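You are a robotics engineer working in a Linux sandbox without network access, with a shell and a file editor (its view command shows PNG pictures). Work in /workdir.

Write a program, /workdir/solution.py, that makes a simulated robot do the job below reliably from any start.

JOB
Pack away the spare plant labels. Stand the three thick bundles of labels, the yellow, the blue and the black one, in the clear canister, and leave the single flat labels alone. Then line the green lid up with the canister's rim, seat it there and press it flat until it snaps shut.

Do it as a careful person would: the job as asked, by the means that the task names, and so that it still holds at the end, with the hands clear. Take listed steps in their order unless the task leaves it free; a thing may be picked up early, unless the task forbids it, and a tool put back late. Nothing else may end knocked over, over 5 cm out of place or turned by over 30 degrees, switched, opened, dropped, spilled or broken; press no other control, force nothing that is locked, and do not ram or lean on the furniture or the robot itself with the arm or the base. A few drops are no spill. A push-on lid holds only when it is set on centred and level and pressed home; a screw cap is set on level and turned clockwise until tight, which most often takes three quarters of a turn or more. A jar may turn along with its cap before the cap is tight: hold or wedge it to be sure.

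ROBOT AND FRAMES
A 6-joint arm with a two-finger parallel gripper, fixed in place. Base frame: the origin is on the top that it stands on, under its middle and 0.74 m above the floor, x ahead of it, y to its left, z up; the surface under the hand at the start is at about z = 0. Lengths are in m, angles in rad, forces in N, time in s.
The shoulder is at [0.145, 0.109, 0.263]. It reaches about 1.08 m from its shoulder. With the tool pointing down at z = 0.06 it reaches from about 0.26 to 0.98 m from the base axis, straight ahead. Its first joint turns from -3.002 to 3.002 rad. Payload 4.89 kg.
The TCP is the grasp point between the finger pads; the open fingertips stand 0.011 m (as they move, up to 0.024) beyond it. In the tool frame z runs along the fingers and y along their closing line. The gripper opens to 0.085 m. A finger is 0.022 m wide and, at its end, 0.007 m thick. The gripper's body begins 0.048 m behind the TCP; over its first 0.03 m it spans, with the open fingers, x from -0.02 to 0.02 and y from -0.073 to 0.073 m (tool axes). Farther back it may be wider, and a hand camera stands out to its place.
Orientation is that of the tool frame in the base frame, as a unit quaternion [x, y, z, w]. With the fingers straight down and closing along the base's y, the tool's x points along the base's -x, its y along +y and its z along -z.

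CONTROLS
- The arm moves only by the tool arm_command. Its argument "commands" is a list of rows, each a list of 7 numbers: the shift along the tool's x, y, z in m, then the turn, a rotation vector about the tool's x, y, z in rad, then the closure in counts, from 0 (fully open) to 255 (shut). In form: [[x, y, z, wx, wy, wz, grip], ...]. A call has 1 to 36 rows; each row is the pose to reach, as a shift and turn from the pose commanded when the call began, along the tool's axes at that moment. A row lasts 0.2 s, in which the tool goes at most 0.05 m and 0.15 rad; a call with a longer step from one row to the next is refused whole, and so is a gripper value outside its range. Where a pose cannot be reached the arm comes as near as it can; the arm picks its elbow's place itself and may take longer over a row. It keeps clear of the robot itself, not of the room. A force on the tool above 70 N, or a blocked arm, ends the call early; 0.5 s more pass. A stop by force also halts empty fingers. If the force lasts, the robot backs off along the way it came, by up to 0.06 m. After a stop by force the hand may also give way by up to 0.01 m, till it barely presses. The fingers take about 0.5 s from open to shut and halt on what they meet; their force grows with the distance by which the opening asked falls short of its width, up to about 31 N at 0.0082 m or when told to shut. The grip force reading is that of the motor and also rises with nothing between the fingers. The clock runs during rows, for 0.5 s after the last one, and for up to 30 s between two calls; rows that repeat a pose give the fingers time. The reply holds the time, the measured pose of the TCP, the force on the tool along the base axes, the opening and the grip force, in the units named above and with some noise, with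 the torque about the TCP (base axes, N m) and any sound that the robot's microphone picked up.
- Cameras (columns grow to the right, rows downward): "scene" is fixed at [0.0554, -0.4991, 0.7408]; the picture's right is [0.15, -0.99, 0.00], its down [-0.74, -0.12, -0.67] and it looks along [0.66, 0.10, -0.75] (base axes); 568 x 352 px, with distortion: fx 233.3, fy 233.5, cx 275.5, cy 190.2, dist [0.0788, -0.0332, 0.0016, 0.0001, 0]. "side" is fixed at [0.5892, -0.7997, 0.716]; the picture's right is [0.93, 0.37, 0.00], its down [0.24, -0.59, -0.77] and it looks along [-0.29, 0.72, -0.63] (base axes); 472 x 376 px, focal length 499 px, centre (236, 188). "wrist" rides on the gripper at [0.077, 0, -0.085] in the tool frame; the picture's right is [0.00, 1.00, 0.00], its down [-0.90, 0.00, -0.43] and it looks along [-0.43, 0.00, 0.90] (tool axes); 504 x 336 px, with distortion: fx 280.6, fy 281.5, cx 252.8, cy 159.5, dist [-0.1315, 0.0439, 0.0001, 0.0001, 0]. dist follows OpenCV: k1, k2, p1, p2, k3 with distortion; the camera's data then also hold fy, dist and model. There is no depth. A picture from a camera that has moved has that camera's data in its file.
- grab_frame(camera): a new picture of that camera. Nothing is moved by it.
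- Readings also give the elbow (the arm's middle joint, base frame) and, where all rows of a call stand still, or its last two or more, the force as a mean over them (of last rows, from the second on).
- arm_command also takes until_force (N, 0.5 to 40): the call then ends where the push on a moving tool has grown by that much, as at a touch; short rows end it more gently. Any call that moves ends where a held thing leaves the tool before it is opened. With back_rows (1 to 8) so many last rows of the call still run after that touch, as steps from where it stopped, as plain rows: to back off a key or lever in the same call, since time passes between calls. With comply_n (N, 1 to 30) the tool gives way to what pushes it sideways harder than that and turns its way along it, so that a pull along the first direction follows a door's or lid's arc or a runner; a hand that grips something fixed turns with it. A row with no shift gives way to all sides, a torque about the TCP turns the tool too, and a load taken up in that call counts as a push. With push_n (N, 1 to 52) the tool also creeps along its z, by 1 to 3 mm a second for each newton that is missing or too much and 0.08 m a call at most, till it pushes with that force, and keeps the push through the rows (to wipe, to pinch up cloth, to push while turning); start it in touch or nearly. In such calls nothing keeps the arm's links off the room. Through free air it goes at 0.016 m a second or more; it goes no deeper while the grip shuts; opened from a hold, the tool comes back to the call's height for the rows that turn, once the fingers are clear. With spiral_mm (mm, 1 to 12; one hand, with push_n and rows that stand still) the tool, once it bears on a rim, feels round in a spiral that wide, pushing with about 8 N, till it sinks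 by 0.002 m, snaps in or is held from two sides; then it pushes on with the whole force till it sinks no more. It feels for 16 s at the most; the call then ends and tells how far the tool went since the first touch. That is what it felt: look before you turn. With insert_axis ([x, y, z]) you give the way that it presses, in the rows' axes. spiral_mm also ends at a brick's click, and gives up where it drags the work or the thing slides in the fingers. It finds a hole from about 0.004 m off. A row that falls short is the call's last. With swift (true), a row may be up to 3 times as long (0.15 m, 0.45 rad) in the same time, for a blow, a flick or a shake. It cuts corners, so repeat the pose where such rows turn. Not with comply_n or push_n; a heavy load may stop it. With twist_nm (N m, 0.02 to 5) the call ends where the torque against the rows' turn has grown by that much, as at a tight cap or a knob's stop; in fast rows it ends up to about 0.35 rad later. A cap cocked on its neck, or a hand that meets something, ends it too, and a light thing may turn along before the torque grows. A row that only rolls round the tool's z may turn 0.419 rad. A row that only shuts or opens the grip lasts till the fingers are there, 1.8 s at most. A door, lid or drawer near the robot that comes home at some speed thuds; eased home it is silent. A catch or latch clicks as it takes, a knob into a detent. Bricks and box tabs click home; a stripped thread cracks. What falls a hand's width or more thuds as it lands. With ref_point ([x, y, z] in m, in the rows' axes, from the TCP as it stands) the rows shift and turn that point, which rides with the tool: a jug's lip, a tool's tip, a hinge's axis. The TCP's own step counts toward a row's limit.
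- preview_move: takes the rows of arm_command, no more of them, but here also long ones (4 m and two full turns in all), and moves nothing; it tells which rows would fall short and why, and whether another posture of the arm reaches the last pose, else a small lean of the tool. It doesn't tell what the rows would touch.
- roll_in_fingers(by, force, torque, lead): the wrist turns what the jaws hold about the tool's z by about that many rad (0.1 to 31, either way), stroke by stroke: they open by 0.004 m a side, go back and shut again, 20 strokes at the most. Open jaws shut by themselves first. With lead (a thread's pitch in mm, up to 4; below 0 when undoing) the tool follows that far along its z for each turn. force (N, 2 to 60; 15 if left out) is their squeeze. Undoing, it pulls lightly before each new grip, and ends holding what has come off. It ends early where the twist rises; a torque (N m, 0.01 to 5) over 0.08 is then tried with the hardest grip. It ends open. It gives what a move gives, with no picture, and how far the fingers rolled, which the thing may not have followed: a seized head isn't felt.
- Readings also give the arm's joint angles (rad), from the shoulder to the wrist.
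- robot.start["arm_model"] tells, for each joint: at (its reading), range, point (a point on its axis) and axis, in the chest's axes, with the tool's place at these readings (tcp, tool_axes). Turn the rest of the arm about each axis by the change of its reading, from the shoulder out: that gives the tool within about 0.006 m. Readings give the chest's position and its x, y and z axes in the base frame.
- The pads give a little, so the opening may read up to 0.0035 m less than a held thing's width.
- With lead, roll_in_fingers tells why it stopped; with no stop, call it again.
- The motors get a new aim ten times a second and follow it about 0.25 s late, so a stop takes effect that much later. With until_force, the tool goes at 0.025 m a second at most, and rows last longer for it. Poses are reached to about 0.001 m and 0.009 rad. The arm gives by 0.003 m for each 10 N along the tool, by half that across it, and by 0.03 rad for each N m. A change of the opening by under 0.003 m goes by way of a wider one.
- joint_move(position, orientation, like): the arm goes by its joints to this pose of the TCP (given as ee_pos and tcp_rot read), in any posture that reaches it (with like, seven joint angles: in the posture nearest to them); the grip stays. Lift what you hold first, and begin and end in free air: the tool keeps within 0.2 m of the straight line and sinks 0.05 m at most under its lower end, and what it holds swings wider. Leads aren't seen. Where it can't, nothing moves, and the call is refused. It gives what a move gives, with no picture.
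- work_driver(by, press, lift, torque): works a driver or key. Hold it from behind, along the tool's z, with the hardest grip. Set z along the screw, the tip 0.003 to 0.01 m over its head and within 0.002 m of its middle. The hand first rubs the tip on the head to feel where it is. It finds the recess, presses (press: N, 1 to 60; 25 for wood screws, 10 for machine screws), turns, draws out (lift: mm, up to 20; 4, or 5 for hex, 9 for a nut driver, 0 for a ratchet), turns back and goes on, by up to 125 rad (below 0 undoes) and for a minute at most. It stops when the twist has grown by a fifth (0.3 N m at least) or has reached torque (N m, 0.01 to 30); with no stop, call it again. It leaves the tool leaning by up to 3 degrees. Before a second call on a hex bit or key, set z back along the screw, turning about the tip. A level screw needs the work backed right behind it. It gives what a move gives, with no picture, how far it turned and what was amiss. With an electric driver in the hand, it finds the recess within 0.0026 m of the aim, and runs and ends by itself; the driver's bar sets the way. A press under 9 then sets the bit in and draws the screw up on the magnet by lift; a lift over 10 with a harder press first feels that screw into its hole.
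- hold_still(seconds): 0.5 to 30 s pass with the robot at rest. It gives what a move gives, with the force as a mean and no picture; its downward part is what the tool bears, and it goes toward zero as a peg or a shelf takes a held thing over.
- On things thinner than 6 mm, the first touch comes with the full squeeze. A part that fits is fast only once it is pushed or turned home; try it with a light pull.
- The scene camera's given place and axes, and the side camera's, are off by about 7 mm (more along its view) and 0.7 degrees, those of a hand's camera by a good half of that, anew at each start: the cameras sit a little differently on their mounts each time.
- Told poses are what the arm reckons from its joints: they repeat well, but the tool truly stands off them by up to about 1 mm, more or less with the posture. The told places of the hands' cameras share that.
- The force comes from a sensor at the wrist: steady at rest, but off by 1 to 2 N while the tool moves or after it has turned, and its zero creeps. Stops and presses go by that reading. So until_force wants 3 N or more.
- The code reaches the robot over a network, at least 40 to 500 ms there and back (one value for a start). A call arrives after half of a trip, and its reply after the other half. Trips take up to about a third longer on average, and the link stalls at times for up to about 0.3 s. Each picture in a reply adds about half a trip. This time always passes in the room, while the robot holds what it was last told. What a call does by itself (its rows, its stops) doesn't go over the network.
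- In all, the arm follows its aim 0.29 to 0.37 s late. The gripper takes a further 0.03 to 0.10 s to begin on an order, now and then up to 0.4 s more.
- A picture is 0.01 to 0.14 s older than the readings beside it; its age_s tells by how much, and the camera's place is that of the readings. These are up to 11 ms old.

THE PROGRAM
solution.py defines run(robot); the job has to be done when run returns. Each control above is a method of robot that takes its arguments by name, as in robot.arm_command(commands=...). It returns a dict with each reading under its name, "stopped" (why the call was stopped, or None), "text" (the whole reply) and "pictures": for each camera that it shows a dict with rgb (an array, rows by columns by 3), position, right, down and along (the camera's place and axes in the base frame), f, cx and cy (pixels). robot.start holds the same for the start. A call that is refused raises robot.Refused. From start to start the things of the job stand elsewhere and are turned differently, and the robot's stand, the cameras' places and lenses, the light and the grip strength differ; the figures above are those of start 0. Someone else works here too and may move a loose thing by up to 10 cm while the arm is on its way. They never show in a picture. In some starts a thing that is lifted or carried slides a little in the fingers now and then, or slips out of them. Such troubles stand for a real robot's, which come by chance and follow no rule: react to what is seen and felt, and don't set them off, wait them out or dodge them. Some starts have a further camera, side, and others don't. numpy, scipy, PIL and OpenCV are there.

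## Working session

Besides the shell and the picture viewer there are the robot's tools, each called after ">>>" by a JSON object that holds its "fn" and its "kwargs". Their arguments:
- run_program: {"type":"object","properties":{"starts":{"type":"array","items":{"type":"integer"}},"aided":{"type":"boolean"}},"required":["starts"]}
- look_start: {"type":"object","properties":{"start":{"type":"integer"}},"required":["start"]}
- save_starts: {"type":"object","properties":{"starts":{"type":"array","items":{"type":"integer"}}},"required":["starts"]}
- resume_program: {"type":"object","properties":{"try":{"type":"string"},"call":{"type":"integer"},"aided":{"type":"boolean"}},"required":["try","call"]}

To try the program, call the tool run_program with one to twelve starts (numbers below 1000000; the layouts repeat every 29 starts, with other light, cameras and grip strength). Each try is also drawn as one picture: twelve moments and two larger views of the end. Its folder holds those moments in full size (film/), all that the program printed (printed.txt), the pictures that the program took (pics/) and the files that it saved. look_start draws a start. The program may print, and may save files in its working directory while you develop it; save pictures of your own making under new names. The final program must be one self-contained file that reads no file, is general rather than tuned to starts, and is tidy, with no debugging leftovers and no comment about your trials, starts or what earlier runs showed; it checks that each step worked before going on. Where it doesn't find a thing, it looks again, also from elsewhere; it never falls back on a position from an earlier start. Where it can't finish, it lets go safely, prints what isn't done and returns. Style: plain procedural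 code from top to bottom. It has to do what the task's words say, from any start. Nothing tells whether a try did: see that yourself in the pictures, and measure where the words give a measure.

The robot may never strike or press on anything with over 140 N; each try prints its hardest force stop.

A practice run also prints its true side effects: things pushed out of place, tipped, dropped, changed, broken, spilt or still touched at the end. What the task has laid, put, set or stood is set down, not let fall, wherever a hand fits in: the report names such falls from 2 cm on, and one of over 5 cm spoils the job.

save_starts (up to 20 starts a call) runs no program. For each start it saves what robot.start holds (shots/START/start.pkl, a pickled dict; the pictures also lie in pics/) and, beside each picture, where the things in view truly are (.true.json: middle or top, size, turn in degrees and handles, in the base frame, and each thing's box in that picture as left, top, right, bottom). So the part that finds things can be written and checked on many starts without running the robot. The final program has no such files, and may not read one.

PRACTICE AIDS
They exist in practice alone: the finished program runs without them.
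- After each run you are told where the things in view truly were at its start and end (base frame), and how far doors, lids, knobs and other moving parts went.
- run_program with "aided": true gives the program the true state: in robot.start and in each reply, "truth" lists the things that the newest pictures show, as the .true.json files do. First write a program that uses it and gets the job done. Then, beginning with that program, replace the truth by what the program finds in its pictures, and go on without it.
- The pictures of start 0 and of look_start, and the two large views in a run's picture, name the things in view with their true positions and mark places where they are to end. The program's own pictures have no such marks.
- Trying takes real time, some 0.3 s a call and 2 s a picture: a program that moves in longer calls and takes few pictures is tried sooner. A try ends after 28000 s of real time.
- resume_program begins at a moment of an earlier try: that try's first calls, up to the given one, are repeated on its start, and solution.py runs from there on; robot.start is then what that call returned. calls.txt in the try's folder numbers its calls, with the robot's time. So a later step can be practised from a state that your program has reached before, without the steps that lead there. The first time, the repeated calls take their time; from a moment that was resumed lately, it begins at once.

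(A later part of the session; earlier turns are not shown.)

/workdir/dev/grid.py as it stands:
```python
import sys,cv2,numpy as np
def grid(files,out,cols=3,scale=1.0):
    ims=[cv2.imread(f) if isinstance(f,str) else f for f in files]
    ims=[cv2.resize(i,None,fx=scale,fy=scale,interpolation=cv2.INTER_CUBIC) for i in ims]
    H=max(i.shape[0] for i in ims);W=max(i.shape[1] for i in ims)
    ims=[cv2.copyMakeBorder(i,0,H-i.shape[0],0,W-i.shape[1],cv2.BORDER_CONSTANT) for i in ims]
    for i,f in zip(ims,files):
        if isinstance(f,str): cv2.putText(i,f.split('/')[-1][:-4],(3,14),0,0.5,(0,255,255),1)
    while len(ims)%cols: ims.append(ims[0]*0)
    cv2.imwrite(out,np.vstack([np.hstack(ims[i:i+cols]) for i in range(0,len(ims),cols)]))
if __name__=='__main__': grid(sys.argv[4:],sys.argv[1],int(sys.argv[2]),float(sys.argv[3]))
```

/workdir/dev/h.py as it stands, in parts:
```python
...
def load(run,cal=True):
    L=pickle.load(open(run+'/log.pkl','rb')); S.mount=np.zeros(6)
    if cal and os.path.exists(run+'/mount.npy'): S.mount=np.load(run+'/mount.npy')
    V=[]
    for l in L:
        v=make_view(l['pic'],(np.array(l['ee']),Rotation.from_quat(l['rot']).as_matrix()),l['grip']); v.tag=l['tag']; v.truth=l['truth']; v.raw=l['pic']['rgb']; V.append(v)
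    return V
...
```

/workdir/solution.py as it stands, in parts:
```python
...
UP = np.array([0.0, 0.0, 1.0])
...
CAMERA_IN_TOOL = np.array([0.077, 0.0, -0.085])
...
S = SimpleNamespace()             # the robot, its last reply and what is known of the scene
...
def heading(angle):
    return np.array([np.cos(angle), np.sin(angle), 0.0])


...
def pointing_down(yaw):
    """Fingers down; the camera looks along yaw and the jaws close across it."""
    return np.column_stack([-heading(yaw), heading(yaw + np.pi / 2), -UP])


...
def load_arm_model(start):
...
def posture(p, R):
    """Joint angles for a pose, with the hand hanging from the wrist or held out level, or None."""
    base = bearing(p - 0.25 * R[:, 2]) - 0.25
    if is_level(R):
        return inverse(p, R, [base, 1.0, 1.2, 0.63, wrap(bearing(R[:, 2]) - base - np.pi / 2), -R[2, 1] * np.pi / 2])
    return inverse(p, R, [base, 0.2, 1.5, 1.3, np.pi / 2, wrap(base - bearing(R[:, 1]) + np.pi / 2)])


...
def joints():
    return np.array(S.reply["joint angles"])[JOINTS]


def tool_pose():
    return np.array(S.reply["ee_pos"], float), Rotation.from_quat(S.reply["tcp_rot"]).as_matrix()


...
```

```bash
cd /workdir; cat src/e_find.py src/f_room.py src/g_look.py
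```

```text
# ---------------------------------------------------------------- finding things

# Colours as multiples of the table's: of faces turned up, and of the bundles' sides.
TINTS = {"yellow": [1.16, 1.55, 1.5], "blue": [0.47, 0.84, 2.45], "black": [0.47, 0.68, 1.42],
         "lid": [0.75, 1.58, 1.93], "canister": [0.77, 0.87, 1.2]}
SIDE_TINTS = {"yellow": [0.78, 0.86, 0.56], "blue": [0.47, 0.58, 1.15], "black": [0.44, 0.45, 0.62]}


def table_colour(views):
    colours = np.vstack([view.rgb[view.free > 0][::11] for view in views])
    hue, saturation, value = cv2.cvtColor(colours[None] / 255, cv2.COLOR_RGB2HSV)[0].T
    return np.median(colours[(hue > 15) & (hue < 42) & (saturation > 0.5) & (value > 0.3)], axis=0)


def likeness(colours, tint, shade=0.3, cast=0.14):
    gap = np.log((colours + 8) / (np.minimum(S.wood * np.float32(tint), 255) + 8))
    light = gap.mean(-1)
    return np.exp(-0.5 * ((light / shade) ** 2 + ((gap - light[..., None]) ** 2).sum(-1) / cast ** 2))


def plane_map(views, grid, measure):
    """The mean, over the views, of a measure of what they show at the grid's points."""
    total, count = 0.0, 1.0
    for view in views:
        pixels = project(view, grid)
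        seen = visible(view, pixels)
        total, count = total + measure(sample(view.rgb, pixels)) * seen, count + seen
    return total / count


def patch(length, width, yaw=0.0):
    """A filter, in grid cells, that averages over a turned rectangle."""
    cells = plane_grid(CELL, 0, (-0.096, -0.096), (0.098, 0.098)) @ turn(UP * yaw)
    inside = (np.abs(cells[..., 0]) < length / 2) & (np.abs(cells[..., 1]) < width / 2)
    return inside / inside.sum()


def peaks(scores, grid, count):
    """The best places in a stack of score maps, each with the index of its map."""
    best = np.max(scores, axis=0)
    i, j = np.nonzero((best == ndimage.maximum_filter(best, 15)) & (best > 0))
    return [(grid[i[k], j[k]], np.argmax([score[i[k], j[k]] for score in scores]))
            for k in np.argsort(-best[i, j])[:count]]


def colour_match(name, pose, views):
    """Near 1 if the views show the thing's colour on whichever of its faces is turned up."""
    k = np.argmax(np.abs(pose[1][2]))
    points = box_corners(-0.25 * SIZES[name], 0.25 * SIZES[name])
    points[:, k] = np.sign(pose[1][2, k]) * (SIZES[name][k] / 2 - 0.001)
    found = []
    for view in views:
        pixels = project(view, placed(points, pose))
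        found += list(likeness(sample(view.rgb, pixels)[visible(view, pixels)], TINTS[name], 0.4, 0.2))
    match = min(1.0, 2 * sum(found) / (len(found) + 1))
    return 0.75 + 0.25 * match if name == "canister" else match


def best_fit(name, guesses, views, blurs=FAR):
    """Fit each guess, a pose with its freedom. Returns the best pose and how sure it is."""
    fits = [fit(SHAPES[name], pose, views, freedom, blurs) for pose, freedom in guesses]
    scored = [(pose, support * colour_match(name, pose, views)) for pose, support in fits]
    return max(scored, key=lambda item: item[1], default=(None, 0.0))


def canister_guesses(views):
    """Poses whose outline fits, round each place where the table shows through a tint."""
    grid = plane_grid(CELL, 0.7 * CANISTER[2])
    tint = plane_map(views, grid, lambda colours: likeness(colours, TINTS["canister"], 0.3, 0.1))
    return [(pose, ON_TABLE) for p, _ in peaks([cv2.filter2D(tint, -1, patch(0.1, 0.1))], grid, 3)
            for pose in scan(CANISTER_SHAPE, at_height(p, CANISTER[2] / 2), views)]


def lid_guesses(views):
    """Poses at the greenest place on the table, and at the height of the canister's rim."""
    guesses = []
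    for z in (LID[2] / 2, CANISTER[2]):
        grid = plane_grid(CELL, z + LID[2] / 2)
        green = plane_map(views, grid, lambda colours: likeness(colours, TINTS["lid"]))
        guesses += [(pose, RESTING) for p, _ in peaks([cv2.filter2D(green, -1, patch(0.12, 0.12))], grid, 1)
                    for pose in scan(LID_SHAPE, at_height(p, z), views, 0.03)]
    return guesses


def bundle_guesses(name, views):
    """Poses at small patches of its colour as high as a standing bundle, and at strips on the table."""
    def shows(tint, z, *tolerances):
        return plane_map(views, plane_grid(CELL, z), lambda colours: likeness(colours, tint, *tolerances))

    grid, yaws = plane_grid(CELL), np.arange(0, np.pi, np.pi / 16)
    tops = cv2.filter2D(shows(TINTS[name], BUNDLE[2]), -1, patch(0.02, 0.02) - patch(0.06, 0.06))
    tops *= 0.2 + shows(SIDE_TINTS[name], 0.6 * BUNDLE[2], 0.4, 0.25)
    guesses = [((at_height(p, BUNDLE[2] / 2), turn(UP * yaw)), ON_TABLE)
               for p, _ in peaks([tops], grid, 4) for yaw in yaws[::4]]
    low = shows(TINTS[name], BUNDLE[0])
    strips = [cv2.filter2D(low, -1, patch(0.13, 0.022, yaw) - patch(0.18, 0.06, yaw)) for yaw in yaws]
    for p, k in peaks(strips, grid, 4):
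        for down in (0, 1):
            R = turn(UP * yaws[k]) @ turn([0, np.pi / 2, 0]) @ turn(UP * down * np.pi / 2)
            guesses.append(((at_height(p, BUNDLE[down] / 2), R), RESTING))
    return guesses


def search(name, views):
    """Look for a thing anywhere in the views, and note its pose. Returns whether it was found."""
    if name in BUNDLES:
        guesses = bundle_guesses(name, views)
    else:
        guesses = lid_guesses(views) if name == "lid" else canister_guesses(views)
    pose, sure = best_fit(name, guesses, views)
    found = sure > (0.52 if name == "canister" else 0.66)
    if found:
        S.things[name], S.places[name] = pose, pose[0]
    return found


def confirm(name, views):
    """Refine a thing's pose with new views, or forget it if it isn't there. Returns whether it is."""
    pose, sure = best_fit(name, [(S.things.pop(name), ON_TABLE)], views, (5.0, *FAR))
    found = sure > (0.45 if name == "canister" else 0.55)
    if found:
        S.things[name], S.places[name] = pose, pose[0]
    return found


# ---------------------------------------------------------------- the table and the room on it

def surfaces(colours):
    """Which colours are those of wood, of the grey floor, and of dark or blue things that lie low."""
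    red, green, blue = np.moveaxis(colours / S.wood * [1.0, 0.67, 0.32], -1, 0)
    warmth, hue = (red - blue) / (red + 0.02), (green - blue) / np.maximum(red - blue, 0.01)
    glare = (colours[..., 0] > 248) & (colours[..., 2] < 235)
    wood = (warmth > 0.25) & (hue > 0.25) & (hue < 0.7) & (red > 0.55) | glare
    floor = (np.abs(warmth - 0.05) < 0.2) & (np.abs(green - red) < 0.12) & (red > 0.4) & (red < 1.0)
    dark = (np.maximum(red, green) < 0.43) & (green < 1.3 * red + 0.03)
    return wood, floor, dark | (blue > 1.3 * red) & (blue > green)


def map_value(image, points):
    """What a map of the table holds under the points."""
    return sample(image.astype(np.float32), (points[..., 1::-1] - GRID_LOW[::-1]) / CELL, nearest=True)


def gaps(points, name):
    """How far the points are from a thing, taken as a box with round upright corners."""
    (p, R), size = S.things[name], SIZES[name]
    corner = 0.2 * size[:2].min()
    beyond = np.abs((points - p) @ R) - size / 2 + [corner, corner, 0]
    return np.maximum(np.linalg.norm(np.maximum(beyond[..., :2], 0), axis=-1) - corner, beyond[..., 2])


def carve_heights(views):
    """How high things may stand: up to where the views show the table or the floor through a place."""
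    heights, solid = 0.0, True
    for z in np.arange(0.015, 0.26, 0.025):
        grid, seen, through = plane_grid(2 * CELL, z), 0, 0
        for view in views:
            pixels, place = project(view, grid), camera(view)[0]
            wood, floor, low = surfaces(sample(view.rgb, pixels))
            floor &= map_value(S.table, place + (grid - place) * place[2] / (place[2] - z)) == 0
            shown = visible(view, pixels)
            seen, through = seen + shown, through + (shown & (wood | floor | low & (z > 0.07)))
        solid = ndimage.binary_dilation(solid & (seen > 0)) & (through < 0.3 * seen - 0.3)
        heights = np.maximum(heights, solid * (z + 0.015))
    return np.kron(ndimage.grey_opening(heights, 2), np.ones((2, 2)))[:S.table.shape[0], :S.table.shape[1]]


def map_table(views):
    """The table's outline and edges, its bare places, and the height of all that is no part of the job."""
    grid = plane_grid(CELL)
    wood = plane_map(views, grid, lambda colours: surfaces(colours)[0])
    outline = cv2.convexHull(np.argwhere(ndimage.binary_opening(wood > 0.5, iterations=5)).astype(np.int32))
    S.table = cv2.fillConvexPoly(np.zeros(wood.shape, np.uint8), outline[..., ::-1].copy(), 1)
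    corners = [grid[i, j] for i, j in cv2.approxPolyDP(outline, 2.5, True)[:, 0]]
    S.edges = [(a, np.cross(unit(b - a), UP)) for a, b in zip(corners, np.roll(corners, -1, 0))
               if np.linalg.norm(b - a) > 0.3]
    known = np.zeros(wood.shape, bool)
    for name, (p, _) in S.things.items():
        known |= gaps(grid + p[2] * UP, name) < 0.012
    S.bare = (wood > 0.4) | known
    heights = carve_heights(views) * ~known * (np.linalg.norm(grid, axis=-1) > 0.22)
    tall = ndimage.binary_opening(heights > 0.095, np.ones((5, 5)))
    S.heights = np.where(ndimage.binary_dilation(tall, np.ones((15, 15))), 0.24, np.minimum(heights, 0.07))


def crowding(poses, opening, ignore=()):
    """0 if the hand is clear of everything at these poses; some 5 or more if it would hit something."""
    cloud = np.vstack([(part[:, None] * share + part * (1 - share)).reshape(-1, 3)
                       for part in hand_parts(opening) for share in (0.2, 0.4)])
    points = np.vstack([placed(cloud, pose) for pose in poses])
    depth = (map_value(S.heights, points) - points[:, 2]) * map_value(S.table, points)
    nearest = min([gaps(points, name).min() for name in S.things if name not in ignore], default=1.0)
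    return min(6.0, 100 * np.mean(depth > 0)) + 60 * np.clip(depth.max(), 0, 0.05) + 1000 * max(0.0, 0.008 - nearest)


def free_spots(near):
    """Bare places near a point, well within the table and the arm's reach and away from the job's things."""
    grid = plane_grid(CELL)
    room = ndimage.distance_transform_edt(S.bare & (S.heights < 0.02)) * CELL
    allowed = (ndimage.distance_transform_edt(S.table) * CELL > 0.1) & (room > 0.03)
    allowed &= np.abs(np.linalg.norm(grid, axis=-1) - 0.56) < 0.2
    for name, (p, _) in S.things.items():
        allowed &= gaps(grid + p[2] * UP, name) > 0.085
    score = 2 + 4 * np.minimum(room, 0.07) - np.linalg.norm(grid - at_height(near, 0), axis=-1)
    return [p for p, _ in peaks([score * allowed], grid, 5)]


# ---------------------------------------------------------------- looking about

def look_past_load():
    view = look()
    return without(view, placed(1.15 * SHAPES[S.held], out_of(view.tool, S.hold))) if S.held else view


def look_down(eye, yaw):
    R = pointing_down(yaw)
    travel(eye - R @ CAMERA_IN_TOOL, R)
    return look_past_load()


def survey():
    """Views of the whole table, from two sweeps round the base."""
    sweeps = [(np.linspace(-1.8, 0.85, 7), np.pi / 2), (np.linspace(1.55, -1.4, 7), -np.pi / 2)]
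    return [look_down(0.55 * heading(angle) + 0.6 * UP, angle + across) for angles, across in sweeps for angle in angles]


def look_round(point, height=0.5):
    """Views of a point from three sides."""
    views = []
    for yaw in bearing(point) + np.array([-2.0, 0.0, 2.0]):
        eye = point - 0.3 * height * heading(yaw)
        views.append(look_down(np.clip(np.hypot(*eye[:2]), 0.36, 0.74) * heading(bearing(eye)) + height * UP, yaw))
    return views


def locate(name):
    """A thing's pose. If it isn't known, look round its last place, then over the whole table."""
    if name in S.things or name in S.places and search(name, look_round(S.places[name])) or search(name, survey()):
        return S.things[name]
    raise Trouble(f"the {name} one is not to be seen" if name in BUNDLES else f"the {name} is not to be seen")


def take_stock():
    """Survey the table, find out how the camera sits, and find the things of the job."""
    views = survey()
    S.wood = table_colour(views)
    calibrate(views)
    for name in ("canister", "lid"):
        search(name, views)
    middle = (locate("canister")[0] + locate("lid")[0]) / 2
    views += look_round(middle, 0.385)
    calibrate(views)
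    for name in ("canister", "lid", *BUNDLES):
        search(name, views)
    map_table(views)


def measure_hold(view, swing_axis, swings, spread):
    """Find how the held thing lies in the hand: it may have slid, or swung about one of the tool's axes."""
    pad = np.array([0.0, 0.0, TIP - 0.01])
    freedom = np.diag(spread) @ np.kron(np.eye(2), view.tool[1].T)
    guesses = [(pad + Q @ (S.hold[0] - pad), Q @ S.hold[1]) for Q in map(turn, np.outer(swings, swing_axis))]
    fits = [fit(SHAPES[S.held], out_of(view.tool, guess), [view], freedom, NEAR) for guess in guesses]
    pose, support = max(fits, key=lambda item: item[1])
    if support > 0.5:
        S.hold = within(view.tool, pose)
```

```bash
cd /workdir; cat src/h_bundles.py src/i_lid.py src/j_run.py
```

```text
# ---------------------------------------------------------------- the bundles

OPENING = 0.046                   # of the jaws round a bundle
TOP_GRIP = 0.012                  # how much of a standing bundle's top they cover
FLOOR_Z = 0.004                   # the canister's floor
HALF_ROW = 0.0465                 # the bundles stand in a row across it, this far each way


def is_standing(pose):
    return abs(pose[1][2, 2]) > 0.9


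def in_canister(name):
    return name in S.things and gaps(S.things[name][0], "canister") < 0


def grasps(pose):
    """Tool poses that take a bundle, each with a price for the work that it leaves to do.

    Only a straight hold across the wide side of its top fits into the canister."""
    middle, axes = pose
    for k, sign in ((0, 1), (0, -1), (1, 1), (1, -1)):
        across = sign * axes[:, k]
        if abs(across[2]) > 0.6:
            continue
        for lean in (0.0, 0.45, -0.45) if is_standing(pose) else (0.0, 0.8):
            along = turn(-lean * across) @ unit(across * across[2] - UP)
            head = -np.sign(along @ axes[:, 2]) * axes[:, 2]
            if is_standing(pose):
                tips = middle + head * (BUNDLE[2] / 2 - TOP_GRIP - 0.012 * abs(lean))
                price = 0 if k == 1 and lean == 0 else 3 + abs(lean)
            else:
                tips = middle + head * 0.012 * lean + (0.011 * np.sin(lean) - 0.009) * UP
                price = 0 if lean else 3
            yield (tips - TIP * along, np.column_stack([np.cross(across, along), across, along])), price


def choose_grasp(name):
    def cost(option):
        grasp, price = option
        way = [shifted(grasp, [0, 0, -back]) for back in (0.0, 0.03, 0.07, 0.13)]
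        effort = strain([way[0], way[-1], over(*way[-1])])
        if effort == np.inf:
            return effort
        return price + effort + crowding(way, OPENING, [name]) + 0.1 * abs(posture(*grasp)[5])

    ranked = sorted(((cost(option), option[0]) for option in grasps(S.things[name])), key=lambda item: item[0])
    if not ranked or ranked[0][0] > 14:
        raise Trouble(f"there is no room to take the {name} bundle")
    return ranked[0][1]


def pick_bundle(name):
    """Take a bundle, checking its place twice on the way down."""
    before, grasp = S.things[name], choose_grasp(name)
    set_grip(OPENING)
    travel(*shifted(grasp, [0, 0, -0.13]))
    for back in (0.045, 0.0):
        if not confirm(name, [look()]):
            raise Trouble(f"the {name} bundle is not where it was")
        aim = out_of(S.things[name], within(before, grasp))
        move(shifted(aim, [0, 0, -back]), step=0.015)
    take(name, 0.021, 0.035)


def fits_canister():
    return abs(S.hold[1][1, 1]) > 0.95 and abs(S.hold[1][2, 2]) > 0.99


def stand_on_table():
    """Set the held bundle down on a free spot: upright if the hold allows it, else flat."""
    move(over(*tool_pose()))
    if abs(S.hold[1][2, 2]) < 0.95:
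        measure_hold(look(), [0, 1, 0], [0, 0.15, -0.15, 0.35, -0.35, 0.6, -0.6], [0.004, 0.001, 0.004, 0.02, 0.1, 0.02])
    offset, axes = S.hold
    k = 2 if abs(axes[2, 2]) > 0.5 else np.argmax(np.abs(axes[2]))
    upright = turn_onto(-np.sign(axes[2, k]) * pointing_down(0) @ axes[:, k], UP) @ pointing_down(0)
    options = []
    for spot in free_spots(tool_pose()[0]):
        for yaw in np.arange(0, 2 * np.pi, np.pi / 4):
            R = turn(UP * yaw) @ upright
            pose = at_height(spot, BUNDLE[k] / 2) - R @ offset, R
            effort = strain([pose, over(*pose)])
            if effort < np.inf:
                effort += 0.3 * np.abs(posture(*over(*pose)) - joints()).sum()
                options.append((effort + crowding([pose, shifted(pose, [0, 0, -0.06])], OPENING), pose))
    if not options:
        raise Trouble("there is no free spot on the table")
    p, R = min(options, key=lambda item: item[0])[1]
    travel(p + 0.02 * UP, R)
    move((p - 0.004 * UP, R), step=0.003, until_force=5)
    release(OPENING)
    move(shifted(tool_pose(), [0, 0, -0.06]), step=0.015)


def row_frame():
    """The canister's foot, with x across its narrow way and the hand's yaw that goes with it."""
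    p, R = S.things["canister"]
    yaw = bearing(R[:, 1] * np.sign(R[:, 1] @ S.row))
    S.row = heading(yaw)
    return at_height(p, FLOOR_Z), turn(UP * yaw)


def next_slot(row):
    """Where along the row the next bundle goes, and how much room it has to spare there."""
    taken = sorted(within(row, S.things[name])[0][0] for name in BUNDLES if in_canister(name))
    ends = np.r_[-HALF_ROW, np.add.outer(taken, [-BUNDLE[0] / 2, BUNDLE[0] / 2]).ravel(), HALF_ROW]
    low, high = max(ends.reshape(-1, 2), key=lambda pair: pair[1] - pair[0])
    spare = high - low - BUNDLE[0]
    return low + BUNDLE[0] / 2 + min(0.004, spare / 2), spare


def check_canister(views):
    """Make sure of the canister's pose; what stands in it has moved along with it."""
    row = row_frame()
    inside = {name: within(row, S.things[name]) for name in BUNDLES if in_canister(name)}
    found = confirm("canister", views)
    locate("canister")
    S.things.update({name: out_of(row_frame(), pose) for name, pose in inside.items()})
    return found and np.linalg.norm(row_frame()[0] - row[0]) < 0.008


def put_in_canister():
    """Lower the held bundle into the next place of the row until it stands, and let go."""
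    def hand(x, z):
        p, R = out_of(row, (np.array([x, 0, z]), pointing_down(0)))
        return p - R @ S.hold[0] + BUNDLE[2] / 2 * UP, R

    name, row = S.held, row_frame()
    travel(*hand(next_slot(row)[0], CANISTER[2] + 0.045))
    if not check_canister([look_past_load()]):
        raise Trouble("the canister is not where it was")
    row = row_frame()
    slot, spare = next_slot(row)
    entry = slot + np.clip(spare / 2 - 0.004, 0, 0.004) + 0.002
    move(hand(entry, CANISTER[2] + 0.02))
    if move(hand(entry, 0.03), hand(slot, 0.018), step=0.01, until_force=8):
        raise Trouble("the bundle met something in the canister")
    move(hand(slot, -0.004), step=0.003, until_force=5)
    release(0.038)
    S.things[name] = at_height(S.things[name][0], FLOOR_Z + BUNDLE[2] / 2), row[1]
    move((at_height(tool_pose()[0], 0.3), tool_pose()[1]), step=0.02)
    view = look()
    check_canister([view])
    for other in filter(in_canister, BUNDLES):
        confirm(other, [view])


def pack(name):
    """One step towards standing a bundle in the canister. Returns whether it stands there."""
    if S.held and fits_canister():
        put_in_canister()
    elif S.held:
        stand_on_table()
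    else:
        locate("canister")
        if is_standing(locate(name)) and in_canister(name):
            return True
        pick_bundle(name)
    return False


# ---------------------------------------------------------------- the lid
#
# The lid is wider than the jaws, so it is slid out over the table's edge and pinched from the side.
# Seated, it stands out too little for such a hold. It is therefore first laid on the canister
# short of its place, lined up sideways, and then taken by its very edge and lifted home.

LEVEL = np.array([[0.0, 0.0, 1.0], [1.0, 0.0, 0.0], [0.0, 1.0, 0.0]])   # fingers along x, camera to the left
INSET = 0.024                     # how far the lid's middle stays inside the table's edge
DEEP, SHALLOW = 0.014, 0.0035     # how far the fingertips reach over the lid in the two holds
SHORT = 0.021                     # how far short of its place it is laid
SKIRT = 0.0033                    # the thickness of its skirt
SEATED = -0.004                   # its middle above the rim when it is seated


def side_of(pose, k):
    """The pose turned by k quarter turns: its x then points in through one of the four sides."""
    return pose[0], pose[1] @ turn(UP * k * np.pi / 2)


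def halves(size, k):
    return np.roll(size[:2], k) / 2


def rim_side(k):
    p, R = side_of(S.things["canister"], k)
    return at_height(p, CANISTER[2]), R


def matching_side(pose, k, direction):
    """Of side k and the one opposite, that which is entered along the direction."""
    return k if side_of(pose, k)[1][:, 0] @ direction > 0 else k + 2


def pinch(lid_side, k, depth, sideways=0.0):
    """The tool's pose for a hold on this side of the lid."""
    return out_of(lid_side, (np.array([depth - TIP - halves(LID, k)[0], sideways, 0]), LEVEL))


def side_cost(k):
    """How hard it is for the level hand to work at this side of the canister."""
    rim = rim_side(k)
    poses = [pinch(shifted(rim, [-SHORT - 0.03, 0, 0]), k, 0), pinch((rim[0], rim[1] @ turn([0, -0.11, 0])), k, 0.006)]
    return strain(poses + [over(*poses[0])]) + crowding(poses, 0.036, SIZES) + 0.2 * (k % 2 == 0)


def edge_options(k):
    """Poses of the lid out over the table's edge, with the hold on its side k, and their costs."""
    here, (half, _) = S.things["lid"][0], halves(LID, k)
    for point, out in S.edges:
        for slant in np.radians(np.arange(-15, 61, 5)):
            clear = (half - DEEP) * np.cos(slant) - INSET - 0.009
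            sideways = max(0.0, 0.011 - clear / max(np.sin(slant), 0.01))
            for shift in (0.0, -0.06, 0.06):
                middle = here + ((point - here) @ out - INSET) * out + shift * np.cross(out, UP)
                side = at_height(middle, LID[2] / 2), turn(UP * (bearing(-out) + slant))
                hold = pinch(side, k, DEEP, sideways)
                poses = [hold, shifted(hold, [0, 0, -0.04])]
                if np.linalg.norm(middle - here) < 0.6 and strain(poses) < np.inf:
                    swept = np.linspace(here, middle, 20)[:, None] + box_corners(-0.35 * LID, 0.35 * LID)
                    litter = np.mean((map_value(S.table, swept) > 0) & (map_value(S.bare, swept) == 0))
                    cost = strain(poses + [over(*poses[1])]) + crowding(poses, 0.036, ["lid"]) + 20 * litter
                    yield cost + abs(slant) + 8 * np.linalg.norm(middle - here), side, sideways, out


def slide_lid(goal, out):
    """Press two fingertips on the lid, turn it and draw it to the goal, ending with both along the edge."""
    start = S.things["lid"]
    swing = wrap(2 * (bearing(goal[1][:, 0]) - bearing(start[1][:, 0]))) / 2
    options = []
    for yaw in bearing(out) + np.array([0, np.pi]):
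        poses = [(at_height(p, 0.04), pointing_down(angle))
                 for p, angle in ((start[0], yaw - swing), (start[0], yaw), (goal[0], yaw))]
        options.append((strain(poses) + crowding(poses, 0.07, ["lid"]), poses))
    (first, R0), (_, R1), (last, _) = min(options, key=lambda item: item[0])[1]
    set_grip(0.07)
    travel(at_height(first, 0.2), R0)
    if not confirm("lid", [look()]) or np.linalg.norm(S.things["lid"][0] - start[0]) > 0.006:
        raise Trouble("the lid is not where it was")
    move((at_height(first, 0.06), R0))
    if not move((at_height(first, 0.03), R0), step=0.004, until_force=5):
        raise Trouble("the fingertips did not meet the lid")
    z = tool_pose()[0][2]
    move((at_height(first, z), R1), (at_height(last, z), R1), step=0.01, push_n=8)
    S.things["lid"] = at_height(last, LID[2] / 2), turn(UP * swing) @ start[1]
    move((at_height(last, 0.2) - 0.03 * R1[:, 0], R1))
    if not confirm("lid", [look()]):
        raise Trouble("the lid did not follow the fingers")


def fetch_lid(k):
    """Bring the lid out over the table's edge and take it by its side k or the one opposite."""
    options = [option for option in edge_options(k) if option[0] < np.inf]
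    if not options:
        raise Trouble("the lid cannot be brought to an edge within reach")
    _, side, sideways, out = min(options, key=lambda item: item[0])
    for _ in range(3):
        slide_lid(side_of(side, -k), out)
        k = matching_side(S.things["lid"], k % 2, side[1][:, 0])
        offset, R = within(side, side_of(S.things["lid"], k))
        if abs(side[1] @ offset @ out) < 0.005 and abs(bearing(R[:, 0])) < 0.07:
            break
    else:
        raise Trouble("the lid does not stay at the table's edge")
    p, R = S.things["lid"]
    S.things["lid"] = at_height(p, LID[2] / 2), turn(UP * bearing(R[:, 0]))
    S.perch = pinch(side_of(S.things["lid"], k), k, DEEP, sideways)
    set_grip(0.038)
    travel(*shifted(S.perch, [0, 0, -0.04]))
    if not see_lid_edge_on(look()) or np.linalg.norm(S.things["lid"][0] - p) > 0.007:
        raise Trouble("the lid is not where it was")
    move(S.perch, step=0.006)
    take("lid", 0.024, 0.031)


def see_lid_edge_on(view, pitches=(0.0,)):
    """Measure the lid with the level hand in front of it. Returns whether it is seen."""
    p, R = S.things.pop("lid")
    freedom = np.diag([0.004, 0.004, 0.003, 0.05, 0.05, 0.03])
    fits = [fit(LID_SHAPE, (p + 0.05 * pitch * UP, turn(-pitch * view.tool[1][:, 0]) @ R), [view], freedom, NEAR)
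            for pitch in pitches]
    pose, support = max(fits, key=lambda item: item[1])
    if support > 0.5:
        S.things["lid"], S.places["lid"] = pose, pose[0]
    return support > 0.5


def put_lid_back():
    """Return the held lid to the table's edge."""
    p, R = S.perch
    travel(p + 0.05 * UP, R)
    move(S.perch, step=0.005)
    release(0.04)
    move(shifted(S.perch, [0, 0, -0.04]), step=0.01)
    S.things.pop("lid")


def lay_lid(k):
    """Lay the held lid on the canister, short of its place.

    It is rolled to hook its left skirt over the wall, drawn to the right until that bears, and levelled."""
    rim, (half, wide) = rim_side(k), halves(LID, k)
    hover = pinch(shifted(rim, [-SHORT - 0.03, 0, 0.09]), k, DEEP)
    travel(*hover)
    view = look()
    measure_hold(view, [1, 0, 0], [0, 0.1, 0.2, 0.3], [0.003, 0.003, 0.003, 0.1, 0.03, 0.03])
    view = without(view, placed(1.1 * LID_SHAPE, out_of(view.tool, S.hold)))
    pose, support = fit(CANISTER_SHAPE, S.things["canister"], [view], 0.2 * ON_TABLE)
    S.debug = support, pose
    if support < 0.3 or np.linalg.norm(pose[0] - S.things["canister"][0]) > 0.008:
        put_lid_back()
        S.things.pop("canister")
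        raise Trouble("the canister is not where it was")
    held = side_of(S.hold, matching_side(S.hold, k % 2, UP))
    square = turn_onto(held[1][:, 1], np.array([1.0, 0, 0]))
    hook = shifted(held, [0.03, wide - SKIRT, -LID[2] / 2])[0]
    poses = []
    for gap, z, roll in ((0.006, 0.03, 0.12), (0.006, -0.009, 0.12), (-0.002, -0.009, 0.12),
                         (-0.002, -0.009, 0.0), (0.0012, -0.01, 0.0)):
        R = turn([-roll, 0, 0]) @ LEVEL @ square
        poses.append(out_of(rim, (np.array([0.03 - SHORT, halves(CANISTER, k)[1] + gap, z]) - R @ hook, R)))
    move(poses[0], step=0.015)
    move(*poses[1:], (at_height(poses[-1][0], CANISTER[2] - 0.0045), poses[-1][1]), step=0.003)
    release(0.037)
    S.things["lid"] = side_of(shifted(rim, [-SHORT, 0, SEATED - 0.002]), -k)
    move(shifted(tool_pose(), [0, 0, -0.035]), step=0.007)
    see_lid_edge_on(look())


def lid_on_rim(k):
    """The lid's offset from the middle of the rim, and its roll, pitch and yaw, as seen from side k."""
    rim = rim_side(k)
    offset, R = within(rim, side_of(S.things["lid"], matching_side(S.things["lid"], k % 2, rim[1][:, 0])))
    return offset, turn_vector(R)


def seat_lid(k):
    """Take the laid lid by its edge, lift its far skirt over the wall and carry it home."""
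    def hand(x, z, pitch=0.0, depth=SHALLOW):
        R = turn([0, -pitch, 0])
        return pinch(out_of(rim, (np.array([x, sideways, z]) + R @ [half, 0, LID[2] / 2], R)), k, depth)

    rim, half, (offset, _) = rim_side(k), halves(LID, k)[0], lid_on_rim(k)
    face, sideways, low = offset[0] - half + 0.003, offset[1], SEATED - 0.002 - LID[2] / 2
    home = -halves(CANISTER, k)[0] - SHALLOW
    move(hand(face, low - 0.003, depth=-0.02))
    set_grip(0)
    move(hand(face, low - 0.003, depth=TIP - SHUT_TIP), hand(face, low, depth=-0.01), step=0.004)
    set_grip(0.036)
    move(hand(face, low), step=0.004)
    S.things["lid"] = side_of(shifted(rim, [face + half, sideways, SEATED - 0.002]), -k)
    take("lid", 0.017, 0.031)
    move(hand(face, -0.0065, 0.105), hand(home + 0.002, -0.0065, 0.105), hand(home + 0.003, -0.0065),
         hand(home + 0.003, -0.012), hand(home + 0.002, -0.0175), step=0.003)
    release(0.036)
    move(shifted(tool_pose(), [0, 0, -0.03]), step=0.007)
    see_lid_edge_on(look(), (0.0, 0.09, 0.18))


def nudge_lid(k):
    """Push the lid on by its near side until its far skirt drops over the wall."""
    rim, (offset, _) = rim_side(k), lid_on_rim(k)
    touch = out_of(rim, (np.array([-halves(CANISTER, k)[0] - SHUT_TIP, offset[1], -0.009]), LEVEL))
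    move(shifted(touch, [0, 0, -0.03]))
    set_grip(0)
    move(touch, shifted(touch, [0, 0, -0.03]), step=0.003)
    set_grip(0.036)
    see_lid_edge_on(look(), (0.0, -0.09, -0.18))


def retake_lid(k):
    """Take the lid off the canister again, as deeply as it stands out on side k."""
    lid, (offset, _) = S.things["lid"], lid_on_rim(k)
    depth = np.clip(-offset[0], SHALLOW, DEEP)
    hold = pinch(side_of(lid, matching_side(lid, k % 2, rim_side(k)[1][:, 0])), k, depth)
    move(shifted(hold, [0, 0, -0.025]))
    set_grip(0.04)
    move(hold, step=0.004)
    take("lid", 0.017, 0.031)
    move((hold[0] + 0.04 * UP, hold[1]), step=0.005)


def press_lid():
    """Press the middle of the seated lid until it snaps."""
    p, R = S.things["canister"]
    R = pointing_down(bearing(p))
    set_grip(0)
    travel(at_height(p, 0.34), R)
    if not confirm("lid", [look()]):
        raise Trouble("the lid is not where it was")
    p = S.things["lid"][0]
    move((at_height(p, 0.23), R))
    move((at_height(p, 0.21), R), step=0.003, until_force=5)
    p, heard = tool_pose()[0], ""
    for force in (20, 30, 40):
        command(S.robot.arm_command, commands=[[0.0] * 6 + [S.grip]] * 8, push_n=force)
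        heard += S.reply["text"]
        if "snap" in heard:
            break
    move((at_height(p, 0.34), R))
    return "snap" in heard


def close():
    """One step towards the closed canister. Returns whether the lid has snapped shut."""
    locate("canister")
    k = min(range(4), key=side_cost)
    if S.held:
        lay_lid(k)
        return False
    if locate("lid")[0][2] < 0.1:
        fetch_lid(k)
        return False
    offset, (roll, pitch, yaw) = lid_on_rim(k)
    in_line = abs(offset[1]) < 0.005 and abs(roll) < 0.05 and abs(yaw) < 0.07
    flat = abs(pitch) < 0.05 and offset[2] < SEATED + 0.004
    if in_line and flat and abs(offset[0]) < 0.006:
        if press_lid():
            return True
        S.things.pop("lid")
        return False
    if not is_level(tool_pose()[1]):
        travel(*pinch(shifted(rim_side(k), [offset[0] - 0.03, 0, 0]), k, 0))
    if in_line and flat and offset[0] < 0:
        seat_lid(k)
    elif in_line and pitch < -0.05 and offset[0] > -0.01:
        nudge_lid(k)
    else:
        retake_lid(k)
    return False


# ---------------------------------------------------------------- the job

def draw_back():
    """Rise clear of everything, an empty hand first backing off along its fingers."""
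    if not S.held:
        move(shifted(tool_pose(), [0, 0, -0.03]), step=0.01)
    move(over(*tool_pose()))


def persist(step, *arguments):
    """Repeat a step until it says that its goal is reached, drawing back after each trouble."""
    for _ in range(16):
        try:
            if step(*arguments):
                return
        except Trouble as trouble:
            print(f"{trouble}; trying again")
            draw_back()
    raise Trouble("too many tries")


def run(robot):
    S.robot, S.reply, S.grip, S.held = robot, robot.start, 0, None
    S.mount, S.things, S.places = np.zeros(6), {}, {}
    load_arm_model(robot.start)
    take_stock()
    S.row = S.things["canister"][0]
    for name in BUNDLES:
        persist(pack, name)
    persist(close)
```

```bash
cd /workdir; cat dev/dbg.py dev/mk.sh dev/h.py dev/show.py; ls runs | tail -5; ls runs/032_start1
```

```text
# ---- practice logging
import pickle, traceback, time
LOG=[]; TRUTH={}
_look=look
def _nm(name): return 'bundle' if name in BUNDLES else 'label can' if name=='canister' else 'canister lid'
def look():
    command(S.robot.arm_command, commands=[[0.0] * 6 + [S.grip]])
    r=S.robot.grab_frame(camera='wrist'); pic=r['pictures']['wrist']
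    import sys; tag=sys._getframe(1).f_code.co_name
    if tag=='look_past_load': tag=sys._getframe(2).f_code.co_name
    LOG.append(dict(tag=tag,pic=pic,truth=r.get('truth'),ee=S.reply['ee_pos'],rot=S.reply['tcp_rot'],grip=S.reply['grip_width'],q=S.reply['joint angles'],things=dict(S.things),held=S.held,hold=getattr(S,'hold',None),mount=S.mount.copy(),time=S.reply['time']))
    return make_view(pic,tool_pose(),S.reply['grip_width'])
def _err(name,pose):
    T=[t for t in (LOG[-1]['truth'] or []) if _nm(name) in t['name']]
    if not T or pose is None: return ''
    t=min(T,key=lambda t:np.linalg.norm(t['centre']-pose[0]))
    return 'e%s y%.1f t%d/%d'%(np.round(1000*(pose[0]-t['centre'])).astype(int),(np.degrees(bearing(pose[1][:,0]))-t['yaw']+90)%180-90,np.degrees(np.arccos(min(1,abs(pose[1][2,2])))),t['tilt'])
FULL=[]
def say(*a): FULL.append('%d %.0fs '%(len(LOG)-1,S.reply['time'])+' '.join(str(x) for x in a))
_best=best_fit
def best_fit(name,guesses,views,blurs=FAR):
    r=_best(name,guesses,views,blurs); say('  fit',name,len(views),'%.2f'%r[1],_err(name,r[0])); return r
def _trace(n):
    f=globals()[n]
    def g(*a,**k):
        say(n,*[x for x in a if isinstance(x,(str,int))])
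        try: r=f(*a,**k)
        except Trouble as e: say('  TROUBLE',e); raise
        if n=='measure_hold': say('  hold',np.round(1000*S.hold[0]),_err(S.held,out_of(tool_pose(),S.hold)))
        if n=='see_lid_edge_on' and r: say('  lid',np.round(S.things['lid'][0],4),_err('lid',S.things['lid']))
        if n=='lay_lid': say('  can from the side %.2f'%S.debug[0],_err('canister',S.debug[1]))
        if n in('lay_lid','seat_lid','nudge_lid') and 'lid' in S.things:
            o,w=lid_on_rim(a[0]); say('  on rim',np.round(1000*o,1),np.round(np.degrees(w),1),[(t['centre'],t['yaw'],t['tilt']) for t in LOG[-1]['truth'] or [] if 'canister' in t['name']])
        if n in('press_lid','set_grip'): say('  ->',r)
        return r
    globals()[n]=g
for _n in 'take_stock pick_bundle stand_on_table put_in_canister fetch_lid slide_lid lay_lid seat_lid nudge_lid retake_lid press_lid put_lid_back measure_hold see_lid_edge_on'.split(): _trace(_n)
_run=run
def run(robot):
    try: _run(robot)
    except Exception: print(traceback.format_exc()[-700:])
    finally:
        pickle.dump(LOG,open('log.pkl','wb')); open('trace.txt','w').write('\n'.join(FULL)+'\n')
cd /workdir; cat src/*.py dev/dbg.py > solution.py; python3 -c "import ast;ast.parse(open('solution.py').read())"; cat src/*.py | wc -l
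import pickle,glob,sys,time,os
sys.path.insert(0,'/workdir/dev')
for f in sorted(glob.glob('/workdir/src/*.py')): exec(compile(open(f).read(),f,'exec'))
from grid import grid as montage
RUNS=sorted(glob.glob('/workdir/runs/018_*')+glob.glob('/workdir/runs/025_*'),key=lambda r:int(r.split('start')[1]))
def load(run,cal=True):
    L=pickle.load(open(run+'/log.pkl','rb')); S.mount=np.zeros(6)
    if cal and os.path.exists(run+'/mount.npy'): S.mount=np.load(run+'/mount.npy')
    V=[]
    for l in L:
        v=make_view(l['pic'],(np.array(l['ee']),Rotation.from_quat(l['rot']).as_matrix()),l['grip']); v.tag=l['tag']; v.truth=l['truth']; v.raw=l['pic']['rgb']; V.append(v)
    return V
def truths(V,name):
    out=[]
    for v in V:
        for t in v.truth or []:
            if name in t['name'] and all(np.linalg.norm(np.array(t['centre'])-o['centre'])>0.01 for o in out): out.append(t)
    return out
def bgr(v): return np.ascontiguousarray(v.raw[...,::-1])
np.set_printoptions(suppress=True,linewidth=200)
def tpose(t): return np.array(t['centre'],float),turn(UP*np.radians(t['yaw']))
def yaw_of(pose): return np.degrees(bearing(pose[1][:,0]))
def err(pose,t,per=180): return np.r_[(pose[0]-t['centre'])*1000,wrap(yaw_of(pose)-t['yaw'],per)]
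def draw(v,items,k=2):
    im=cv2.resize(bgr(v),None,fx=k,fy=k,interpolation=cv2.INTER_CUBIC)
    for shape,pose in items:
        for p in project(v,edge_points(v,shape,pose,5)[0]):
            cv2.circle(im,(int((p[0]+.5)*k),int((p[1]+.5)*k)),0,(255,0,255),1)
    return im
import sys,pickle,cv2
sys.path.insert(0,'dev'); from grid import grid
L=pickle.load(open(sys.argv[1]+'/log.pkl','rb'))
idx=eval(sys.argv[2]); ims=[]
for i in idx:
    im=L[i]['pic']['rgb'][...,::-1].copy(); cv2.putText(im,'%d %s'%(i,L[i]['tag']),(3,14),0,0.5,(0,255,255),1); ims.append(im)
grid(ims,'out/a.png',int(sys.argv[3]) if len(sys.argv)>3 else 3,float(sys.argv[4]) if len(sys.argv)>4 else 1)
029_start1
030_start1
031_start41
031_start7
032_start1
calls.txt
film
film.png
log.pkl
pics
printed.txt
solution.py
trace.txt
```

```bash
cd /workdir; cat runs/032_start1/calls.txt; cat runs/032_start1/printed.txt; ls runs; ls dev; ls shots | head -50
```

```text
1 1.9 s joint_move
2 3.8 s joint_move
k_down(0.55 * heading(angle) + 0.6 * UP, angle + across) for angles, across in sweeps for angle in angles]
            ~~~~~~~~~^^^^^^^^^^^^^^^^^^^^^^^^^^^^^^^^^^^^^^^^^^^^^^^^^^
  File "solution.py", line 717, in look_down
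    travel(eye - R @ CAMERA_IN_TOOL, R)
    ~~~~~~^^^^^^^^^^^^^^^^^^^^^^^^^^^^^
  File "solution.py", line 232, in travel
    stopped = command(S.robot.joint_move, position=place.tolist(), like=np.insert(q, 2, 0).tolist(),
                      orientation=Rotation.from_matrix(axes).as_quat().tolist())
  File "solution.py", line 181, in command
    raise Trouble(f"a move was refused: {refusal}")
<run_path>.Trouble: a move was refused: it found no way there; nothing moved

003_start1
004_start1
005_start1
006_start1
007_start1
008_start1
009_start1
010_start1
011_start1
012_start1
013_start1
014_start1
015_start1
016_start1
017_start1
018_start0
018_start2
018_start4
018_start6
019_start2
019_start6
020_start2
020_start35
020_start6
021_start1
022_start1
023_start1
024_start1
025_start10
025_start12
025_start16
025_start18
025_start20
025_start23
025_start24
025_start3
025_start5
025_start7
025_start8
025_start9
026_start30
026_start36
026_start41
026_start6
026_start64
026_start7
027_start41
027_start64
027_start70
028_start1
029_start1
030_start1
031_start41
031_start7
032_start1
base.py
c1.py
c2.py
c3.py
dbg.py
e1.py
e10.py
e11.py
e12.py
e13.py
e14.py
e15.py
e16.py
e17.py
e18.py
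e19.py
e2.py
e3.py
e4.py
e5.py
e6.py
e7.py
e8.py
e9.py
grid.py
h.py
hook.py
kin.py
list.py
list2.py
mk.sh
mont.py
mont2.py
show.py
t.py
t1.py
t10.py
t2.py
t3.py
t4.py
t5.py
t6.py
t7.py
t8.py
t9.py
0
1
10
11
12
13
14
15
16
17
18
19
2
20
21
22
23
24
25
26
27
28
29
3
30
31
32
33
34
35
36
37
38
39
4
5
6
7
8
9
```

```bash
cd /workdir; cat > dev/t11.py <<'E'
exec(open('/workdir/dev/h.py').read())
st=pickle.load(open('shots/1/start.pkl','rb'))
load_arm_model(st); S.reply=st
print(S.arm.limits, joints(), tool_pose())
sweeps = [(np.linspace(-1.8, 0.85, 7), np.pi / 2), (np.linspace(1.55, -1.4, 7), -np.pi / 2)]
for angles,across in sweeps:
    for a in angles:
        R=pointing_down(a+across); p=0.55*heading(a)+0.6*UP-R@CAMERA_IN_TOOL
        print(np.round(p,3),np.round(posture(p,R),2))
E
python3 dev/t11.py; grep -n "def arc" -A25 runs/031_start7/solution.py; grep -n "def travel" -A25 runs/031_start7/solution.py; cat runs/031_start7/calls.txt | head -60; grep -n "joint_move" -B3 -A3 runs/030_start1/solution.py | head -60
```

```text
[[-2.96706  2.96706]
 [-1.65806  1.95477]
 [ 0.03491  2.86234]
 [-1.15192  4.76475]
 [-2.96706  2.96706]
 [-3.05433  3.05433]] [0.216 0.129 1.433 1.564 1.571 0.215] (array([0.5658, 0.2481, 0.4455]), array([[-1.,  0.,  0.],
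       [ 0.,  1.,  0.],
       [ 0.,  0., -1.]]))
[-0.05  -0.553  0.515] [-2.01  0.15  1.23  1.38  1.57 -1.78]
[ 0.191 -0.521  0.515] [-1.58  0.08  1.31  1.39  1.57 -1.79]
[ 0.396 -0.39   0.515] [-1.12  0.03  1.37  1.39  1.57 -1.78]
[ 0.524 -0.183  0.515] [-0.65 -0.01  1.41  1.39  1.57 -1.74]
[0.552 0.059 0.515] [-0.16 -0.02  1.41  1.39  1.57 -1.69]
[0.474 0.289 0.515] [ 0.34  0.    1.39  1.39  1.57 -1.64]
[0.305 0.464 0.515] [ 0.83  0.05  1.34  1.39  1.57 -1.59]
[0.088 0.548 0.515] [1.27 0.11 1.28 1.39 1.57 1.29]
[0.337 0.442 0.515] [0.75 0.04 1.35 1.39 1.57 1.26]
[0.505 0.23  0.515] [ 0.21 -0.01  1.4   1.39  1.57  1.21]
[ 0.554 -0.036  0.515] [-0.35 -0.02  1.41  1.39  1.57  1.15]
[ 0.472 -0.293  0.515] [-0.89  0.    1.39  1.39  1.57  1.1 ]
[ 0.278 -0.481  0.515] [-1.4   0.06  1.33  1.39  1.57  1.08]
[ 0.018 -0.555  0.515] [-1.89  0.13  1.25  1.38  1.57  1.08]
142:def arc(q_goal, step=0.035, swing=0.11):
143-    """Poses on the way to q_goal: round the base at an even height, turning as the joints do."""
144-    q0 = joints()
145-    ends = np.array([[np.hypot(*p[:2]), bearing(p), p[2]] for p in (forward(q0)[0], forward(q_goal)[0])])
146-    poses, last = [], tool_pose()
147-    for share in np.linspace(0, 1, 201)[1:]:
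148-        radius, angle, z = ends[0] + share * (ends[1] - ends[0])
149-        p, R = radius * heading(angle) + z * UP, forward(q0 + share * (q_goal - q0))[1]
150-        if np.linalg.norm(p - last[0]) > step or np.linalg.norm(turn_vector(last[1].T @ R)) > swing:
151-            poses.append((p, R))
152-            last = p, R
153-    return poses
154-
155-
156-def travel(p, R, q_goal=None):
157-    """Cross the table above everything on it, then come down on the pose."""
158-    high = at_height(p, max(p[2], TRAVEL_Z))
159-    q_goal = overhand(high, R) if q_goal is None else inverse(high, R, q_goal)
160-    if q_goal is None:
161-        raise Trouble("a pose is out of reach")
162-    here = tool_pose()[0]
163-    stopped = move(at_height(here, TRAVEL_Z)) if here[2] < TRAVEL_Z - 0.01 else None
164-    stopped = stopped or follow(arc(q_goal) + [(high, R)])
165-    return stopped or move(p, R)
166-
167-
156:def travel(p, R, q_goal=None):
157-    """Cross the table above everything on it, then come down on the pose."""
158-    high = at_height(p, max(p[2], TRAVEL_Z))
159-    q_goal = overhand(high, R) if q_goal is None else inverse(high, R, q_goal)
160-    if q_goal is None:
161-        raise Trouble("a pose is out of reach")
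162-    here = tool_pose()[0]
163-    stopped = move(at_height(here, TRAVEL_Z)) if here[2] < TRAVEL_Z - 0.01 else None
164-    stopped = stopped or follow(arc(q_goal) + [(high, R)])
165-    return stopped or move(p, R)
166-
167-
168-def set_grip(opening):
169-    """Open the jaws to this width, or shut them with 0. Returns the width reached."""
170-    S.grip = int(round(255 * (1 - opening / FULL_OPENING)))
171-    S.reply = S.robot.arm_command(commands=[[0.0] * 6 + [S.grip]] * 4)
172-    return S.reply["grip_width"]
173-
174-
175-import pickle
176-def shot(tag):
177-    r=S.robot.grab_frame(camera='wrist'); pic=r['pictures']['wrist']; S.n+=1
178-    S.log.append(dict(tag=tag,pic=pic,truth=r.get('truth'),ee=S.reply['ee_pos'],rot=S.reply['tcp_rot'],grip=S.reply['grip_width'],q=S.reply['joint angles']))
179-    return [t for t in r.get('truth',[]) if 'bundle' in t['name'] or 'canister' in t['name']]
180-def near(T,name,c):
181-    T=[t for t in T if name in t['name']]
1 1.3 s arm_command
2 2.4 s arm_command
3 2.5 s grab_frame
4 4.7 s arm_command
5 5.8 s arm_command
6 5.9 s grab_frame
7 8.1 s arm_command
8 9.2 s arm_command
9 9.3 s grab_frame
10 11.1 s arm_command
11 16.2 s arm_command
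12 19.4 s arm_command
13 21.3 s arm_command
14 22.6 s arm_command
15 23.6 s arm_command
16 25.6 s arm_command
17 25.7 s grab_frame
18 28.2 s arm_command
19 36.0 s arm_command
20 39.1 s arm_command
21 41.0 s arm_command
22 42.3 s arm_command
23 45.1 s arm_command
24 47.0 s arm_command
25 47.1 s grab_frame
26 48.8 s arm_command
27 50.8 s arm_command
28 52.1 s arm_command
29 54.4 s arm_command
30 56.3 s arm_command
31 56.4 s grab_frame
32 58.2 s arm_command
33 60.1 s arm_command
34 61.5 s arm_command
35 63.0 s arm_command
36 64.9 s arm_command
37 65.0 s grab_frame
38 66.7 s arm_command
39 68.7 s arm_command
40 70.0 s arm_command
41 71.4 s arm_command
42 73.3 s arm_command
43 73.4 s grab_frame
44 75.1 s arm_command
45 77.0 s arm_command
46 78.4 s arm_command
47 79.7 s arm_command
48 81.6 s arm_command
49 81.7 s grab_frame
```

```bash
cd /workdir; python3 - <<'E'
import pickle,numpy as np
np.set_printoptions(suppress=True,linewidth=200)
L=pickle.load(open('runs/025_start3/log.pkl','rb'))
for l in L[:16]: print(l['tag'],np.round(l['ee'],3),np.round(l['q'],2))
E
head -12 runs/025_start3/calls.txt; cat runs/025_start3/printed.txt | tail -5; grep -n "joint_move" dev/*.py | head
```

```text
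survey [ 0.19  -0.521  0.515] [-1.58  0.08  0.    1.31  1.39  1.57 -1.78]
survey [ 0.393 -0.393  0.515] [-1.13  0.03  0.    1.36  1.39  1.57 -1.78]
survey [ 0.522 -0.191  0.514] [-0.66 -0.01  0.    1.41  1.4   1.57 -1.74]
survey [0.554 0.049 0.515] [-0.18 -0.02  0.    1.41  1.39  1.57 -1.7 ]
survey [0.481 0.277 0.515] [ 0.31  0.    0.    1.39  1.39  1.57 -1.64]
survey [0.303 0.466 0.515] [0.83 0.05 0.   1.34 1.39 1.57 1.27]
survey [0.471 0.295 0.515] [0.35 0.   0.   1.4  1.4  1.57 1.22]
survey [0.552 0.068 0.515] [-0.14 -0.02  0.    1.41  1.39  1.57  1.18]
survey [ 0.528 -0.171  0.515] [-0.62 -0.02  0.    1.41  1.4   1.57  1.12]
survey [ 0.406 -0.378  0.515] [-1.09  0.02  0.    1.37  1.4   1.57  1.09]
survey [ 0.253 -0.495  0.515] [-1.45  0.07  0.    1.32  1.39  1.57  1.08]
pre [ 0.644 -0.342  0.28 ] [-0.73  0.47  0.    1.42  1.88  1.57 -0.1 ]
low [ 0.644 -0.342  0.19 ] [-0.73  0.55  0.    1.54  2.09  1.57 -0.09]
grasp [ 0.644 -0.342  0.149] [-0.73  0.6   0.    1.57  2.18  1.57 -0.1 ]
held [ 0.644 -0.343  0.38 ] [-0.73  0.42  0.    1.22  1.64  1.57 -0.1 ]
over [ 0.42  -0.462  0.361] [-1.14  0.2   0.    1.57  1.77  1.57  1.23]
1 5.3 s arm_command
2 6.3 s arm_command
3 6.4 s grab_frame
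4 8.7 s arm_command
5 9.7 s arm_command
6 9.8 s grab_frame
7 12.1 s arm_command
8 13.2 s arm_command
9 13.2 s grab_frame
10 15.5 s arm_command
11 16.6 s arm_command
12 16.6 s grab_frame
[ 0  0 79] 1 [ 1  1 80] 1 [ 0  0 79] 1  0.1524 0
[ 0  0 80] 0 [ 0  0 80] 0 [ 0  0 80] 0  0.153 0
[ 0  0 80] 0 [ 0  0 80] 0 [-1  0 81] 0  0.1534 0
dev/base.py:30:    r=S.robot.joint_move(position=[float(v) for v in p],orientation=[float(v) for v in Rot.from_matrix(R).as_quat()],**kw)
dev/c3.py:8:    S.reply=S.robot.joint_move(position=[float(v) for v in p],orientation=[float(v) for v in Rotation.from_matrix(R).as_quat()],like=[float(v) for v in np.insert(q,2,0)])
```

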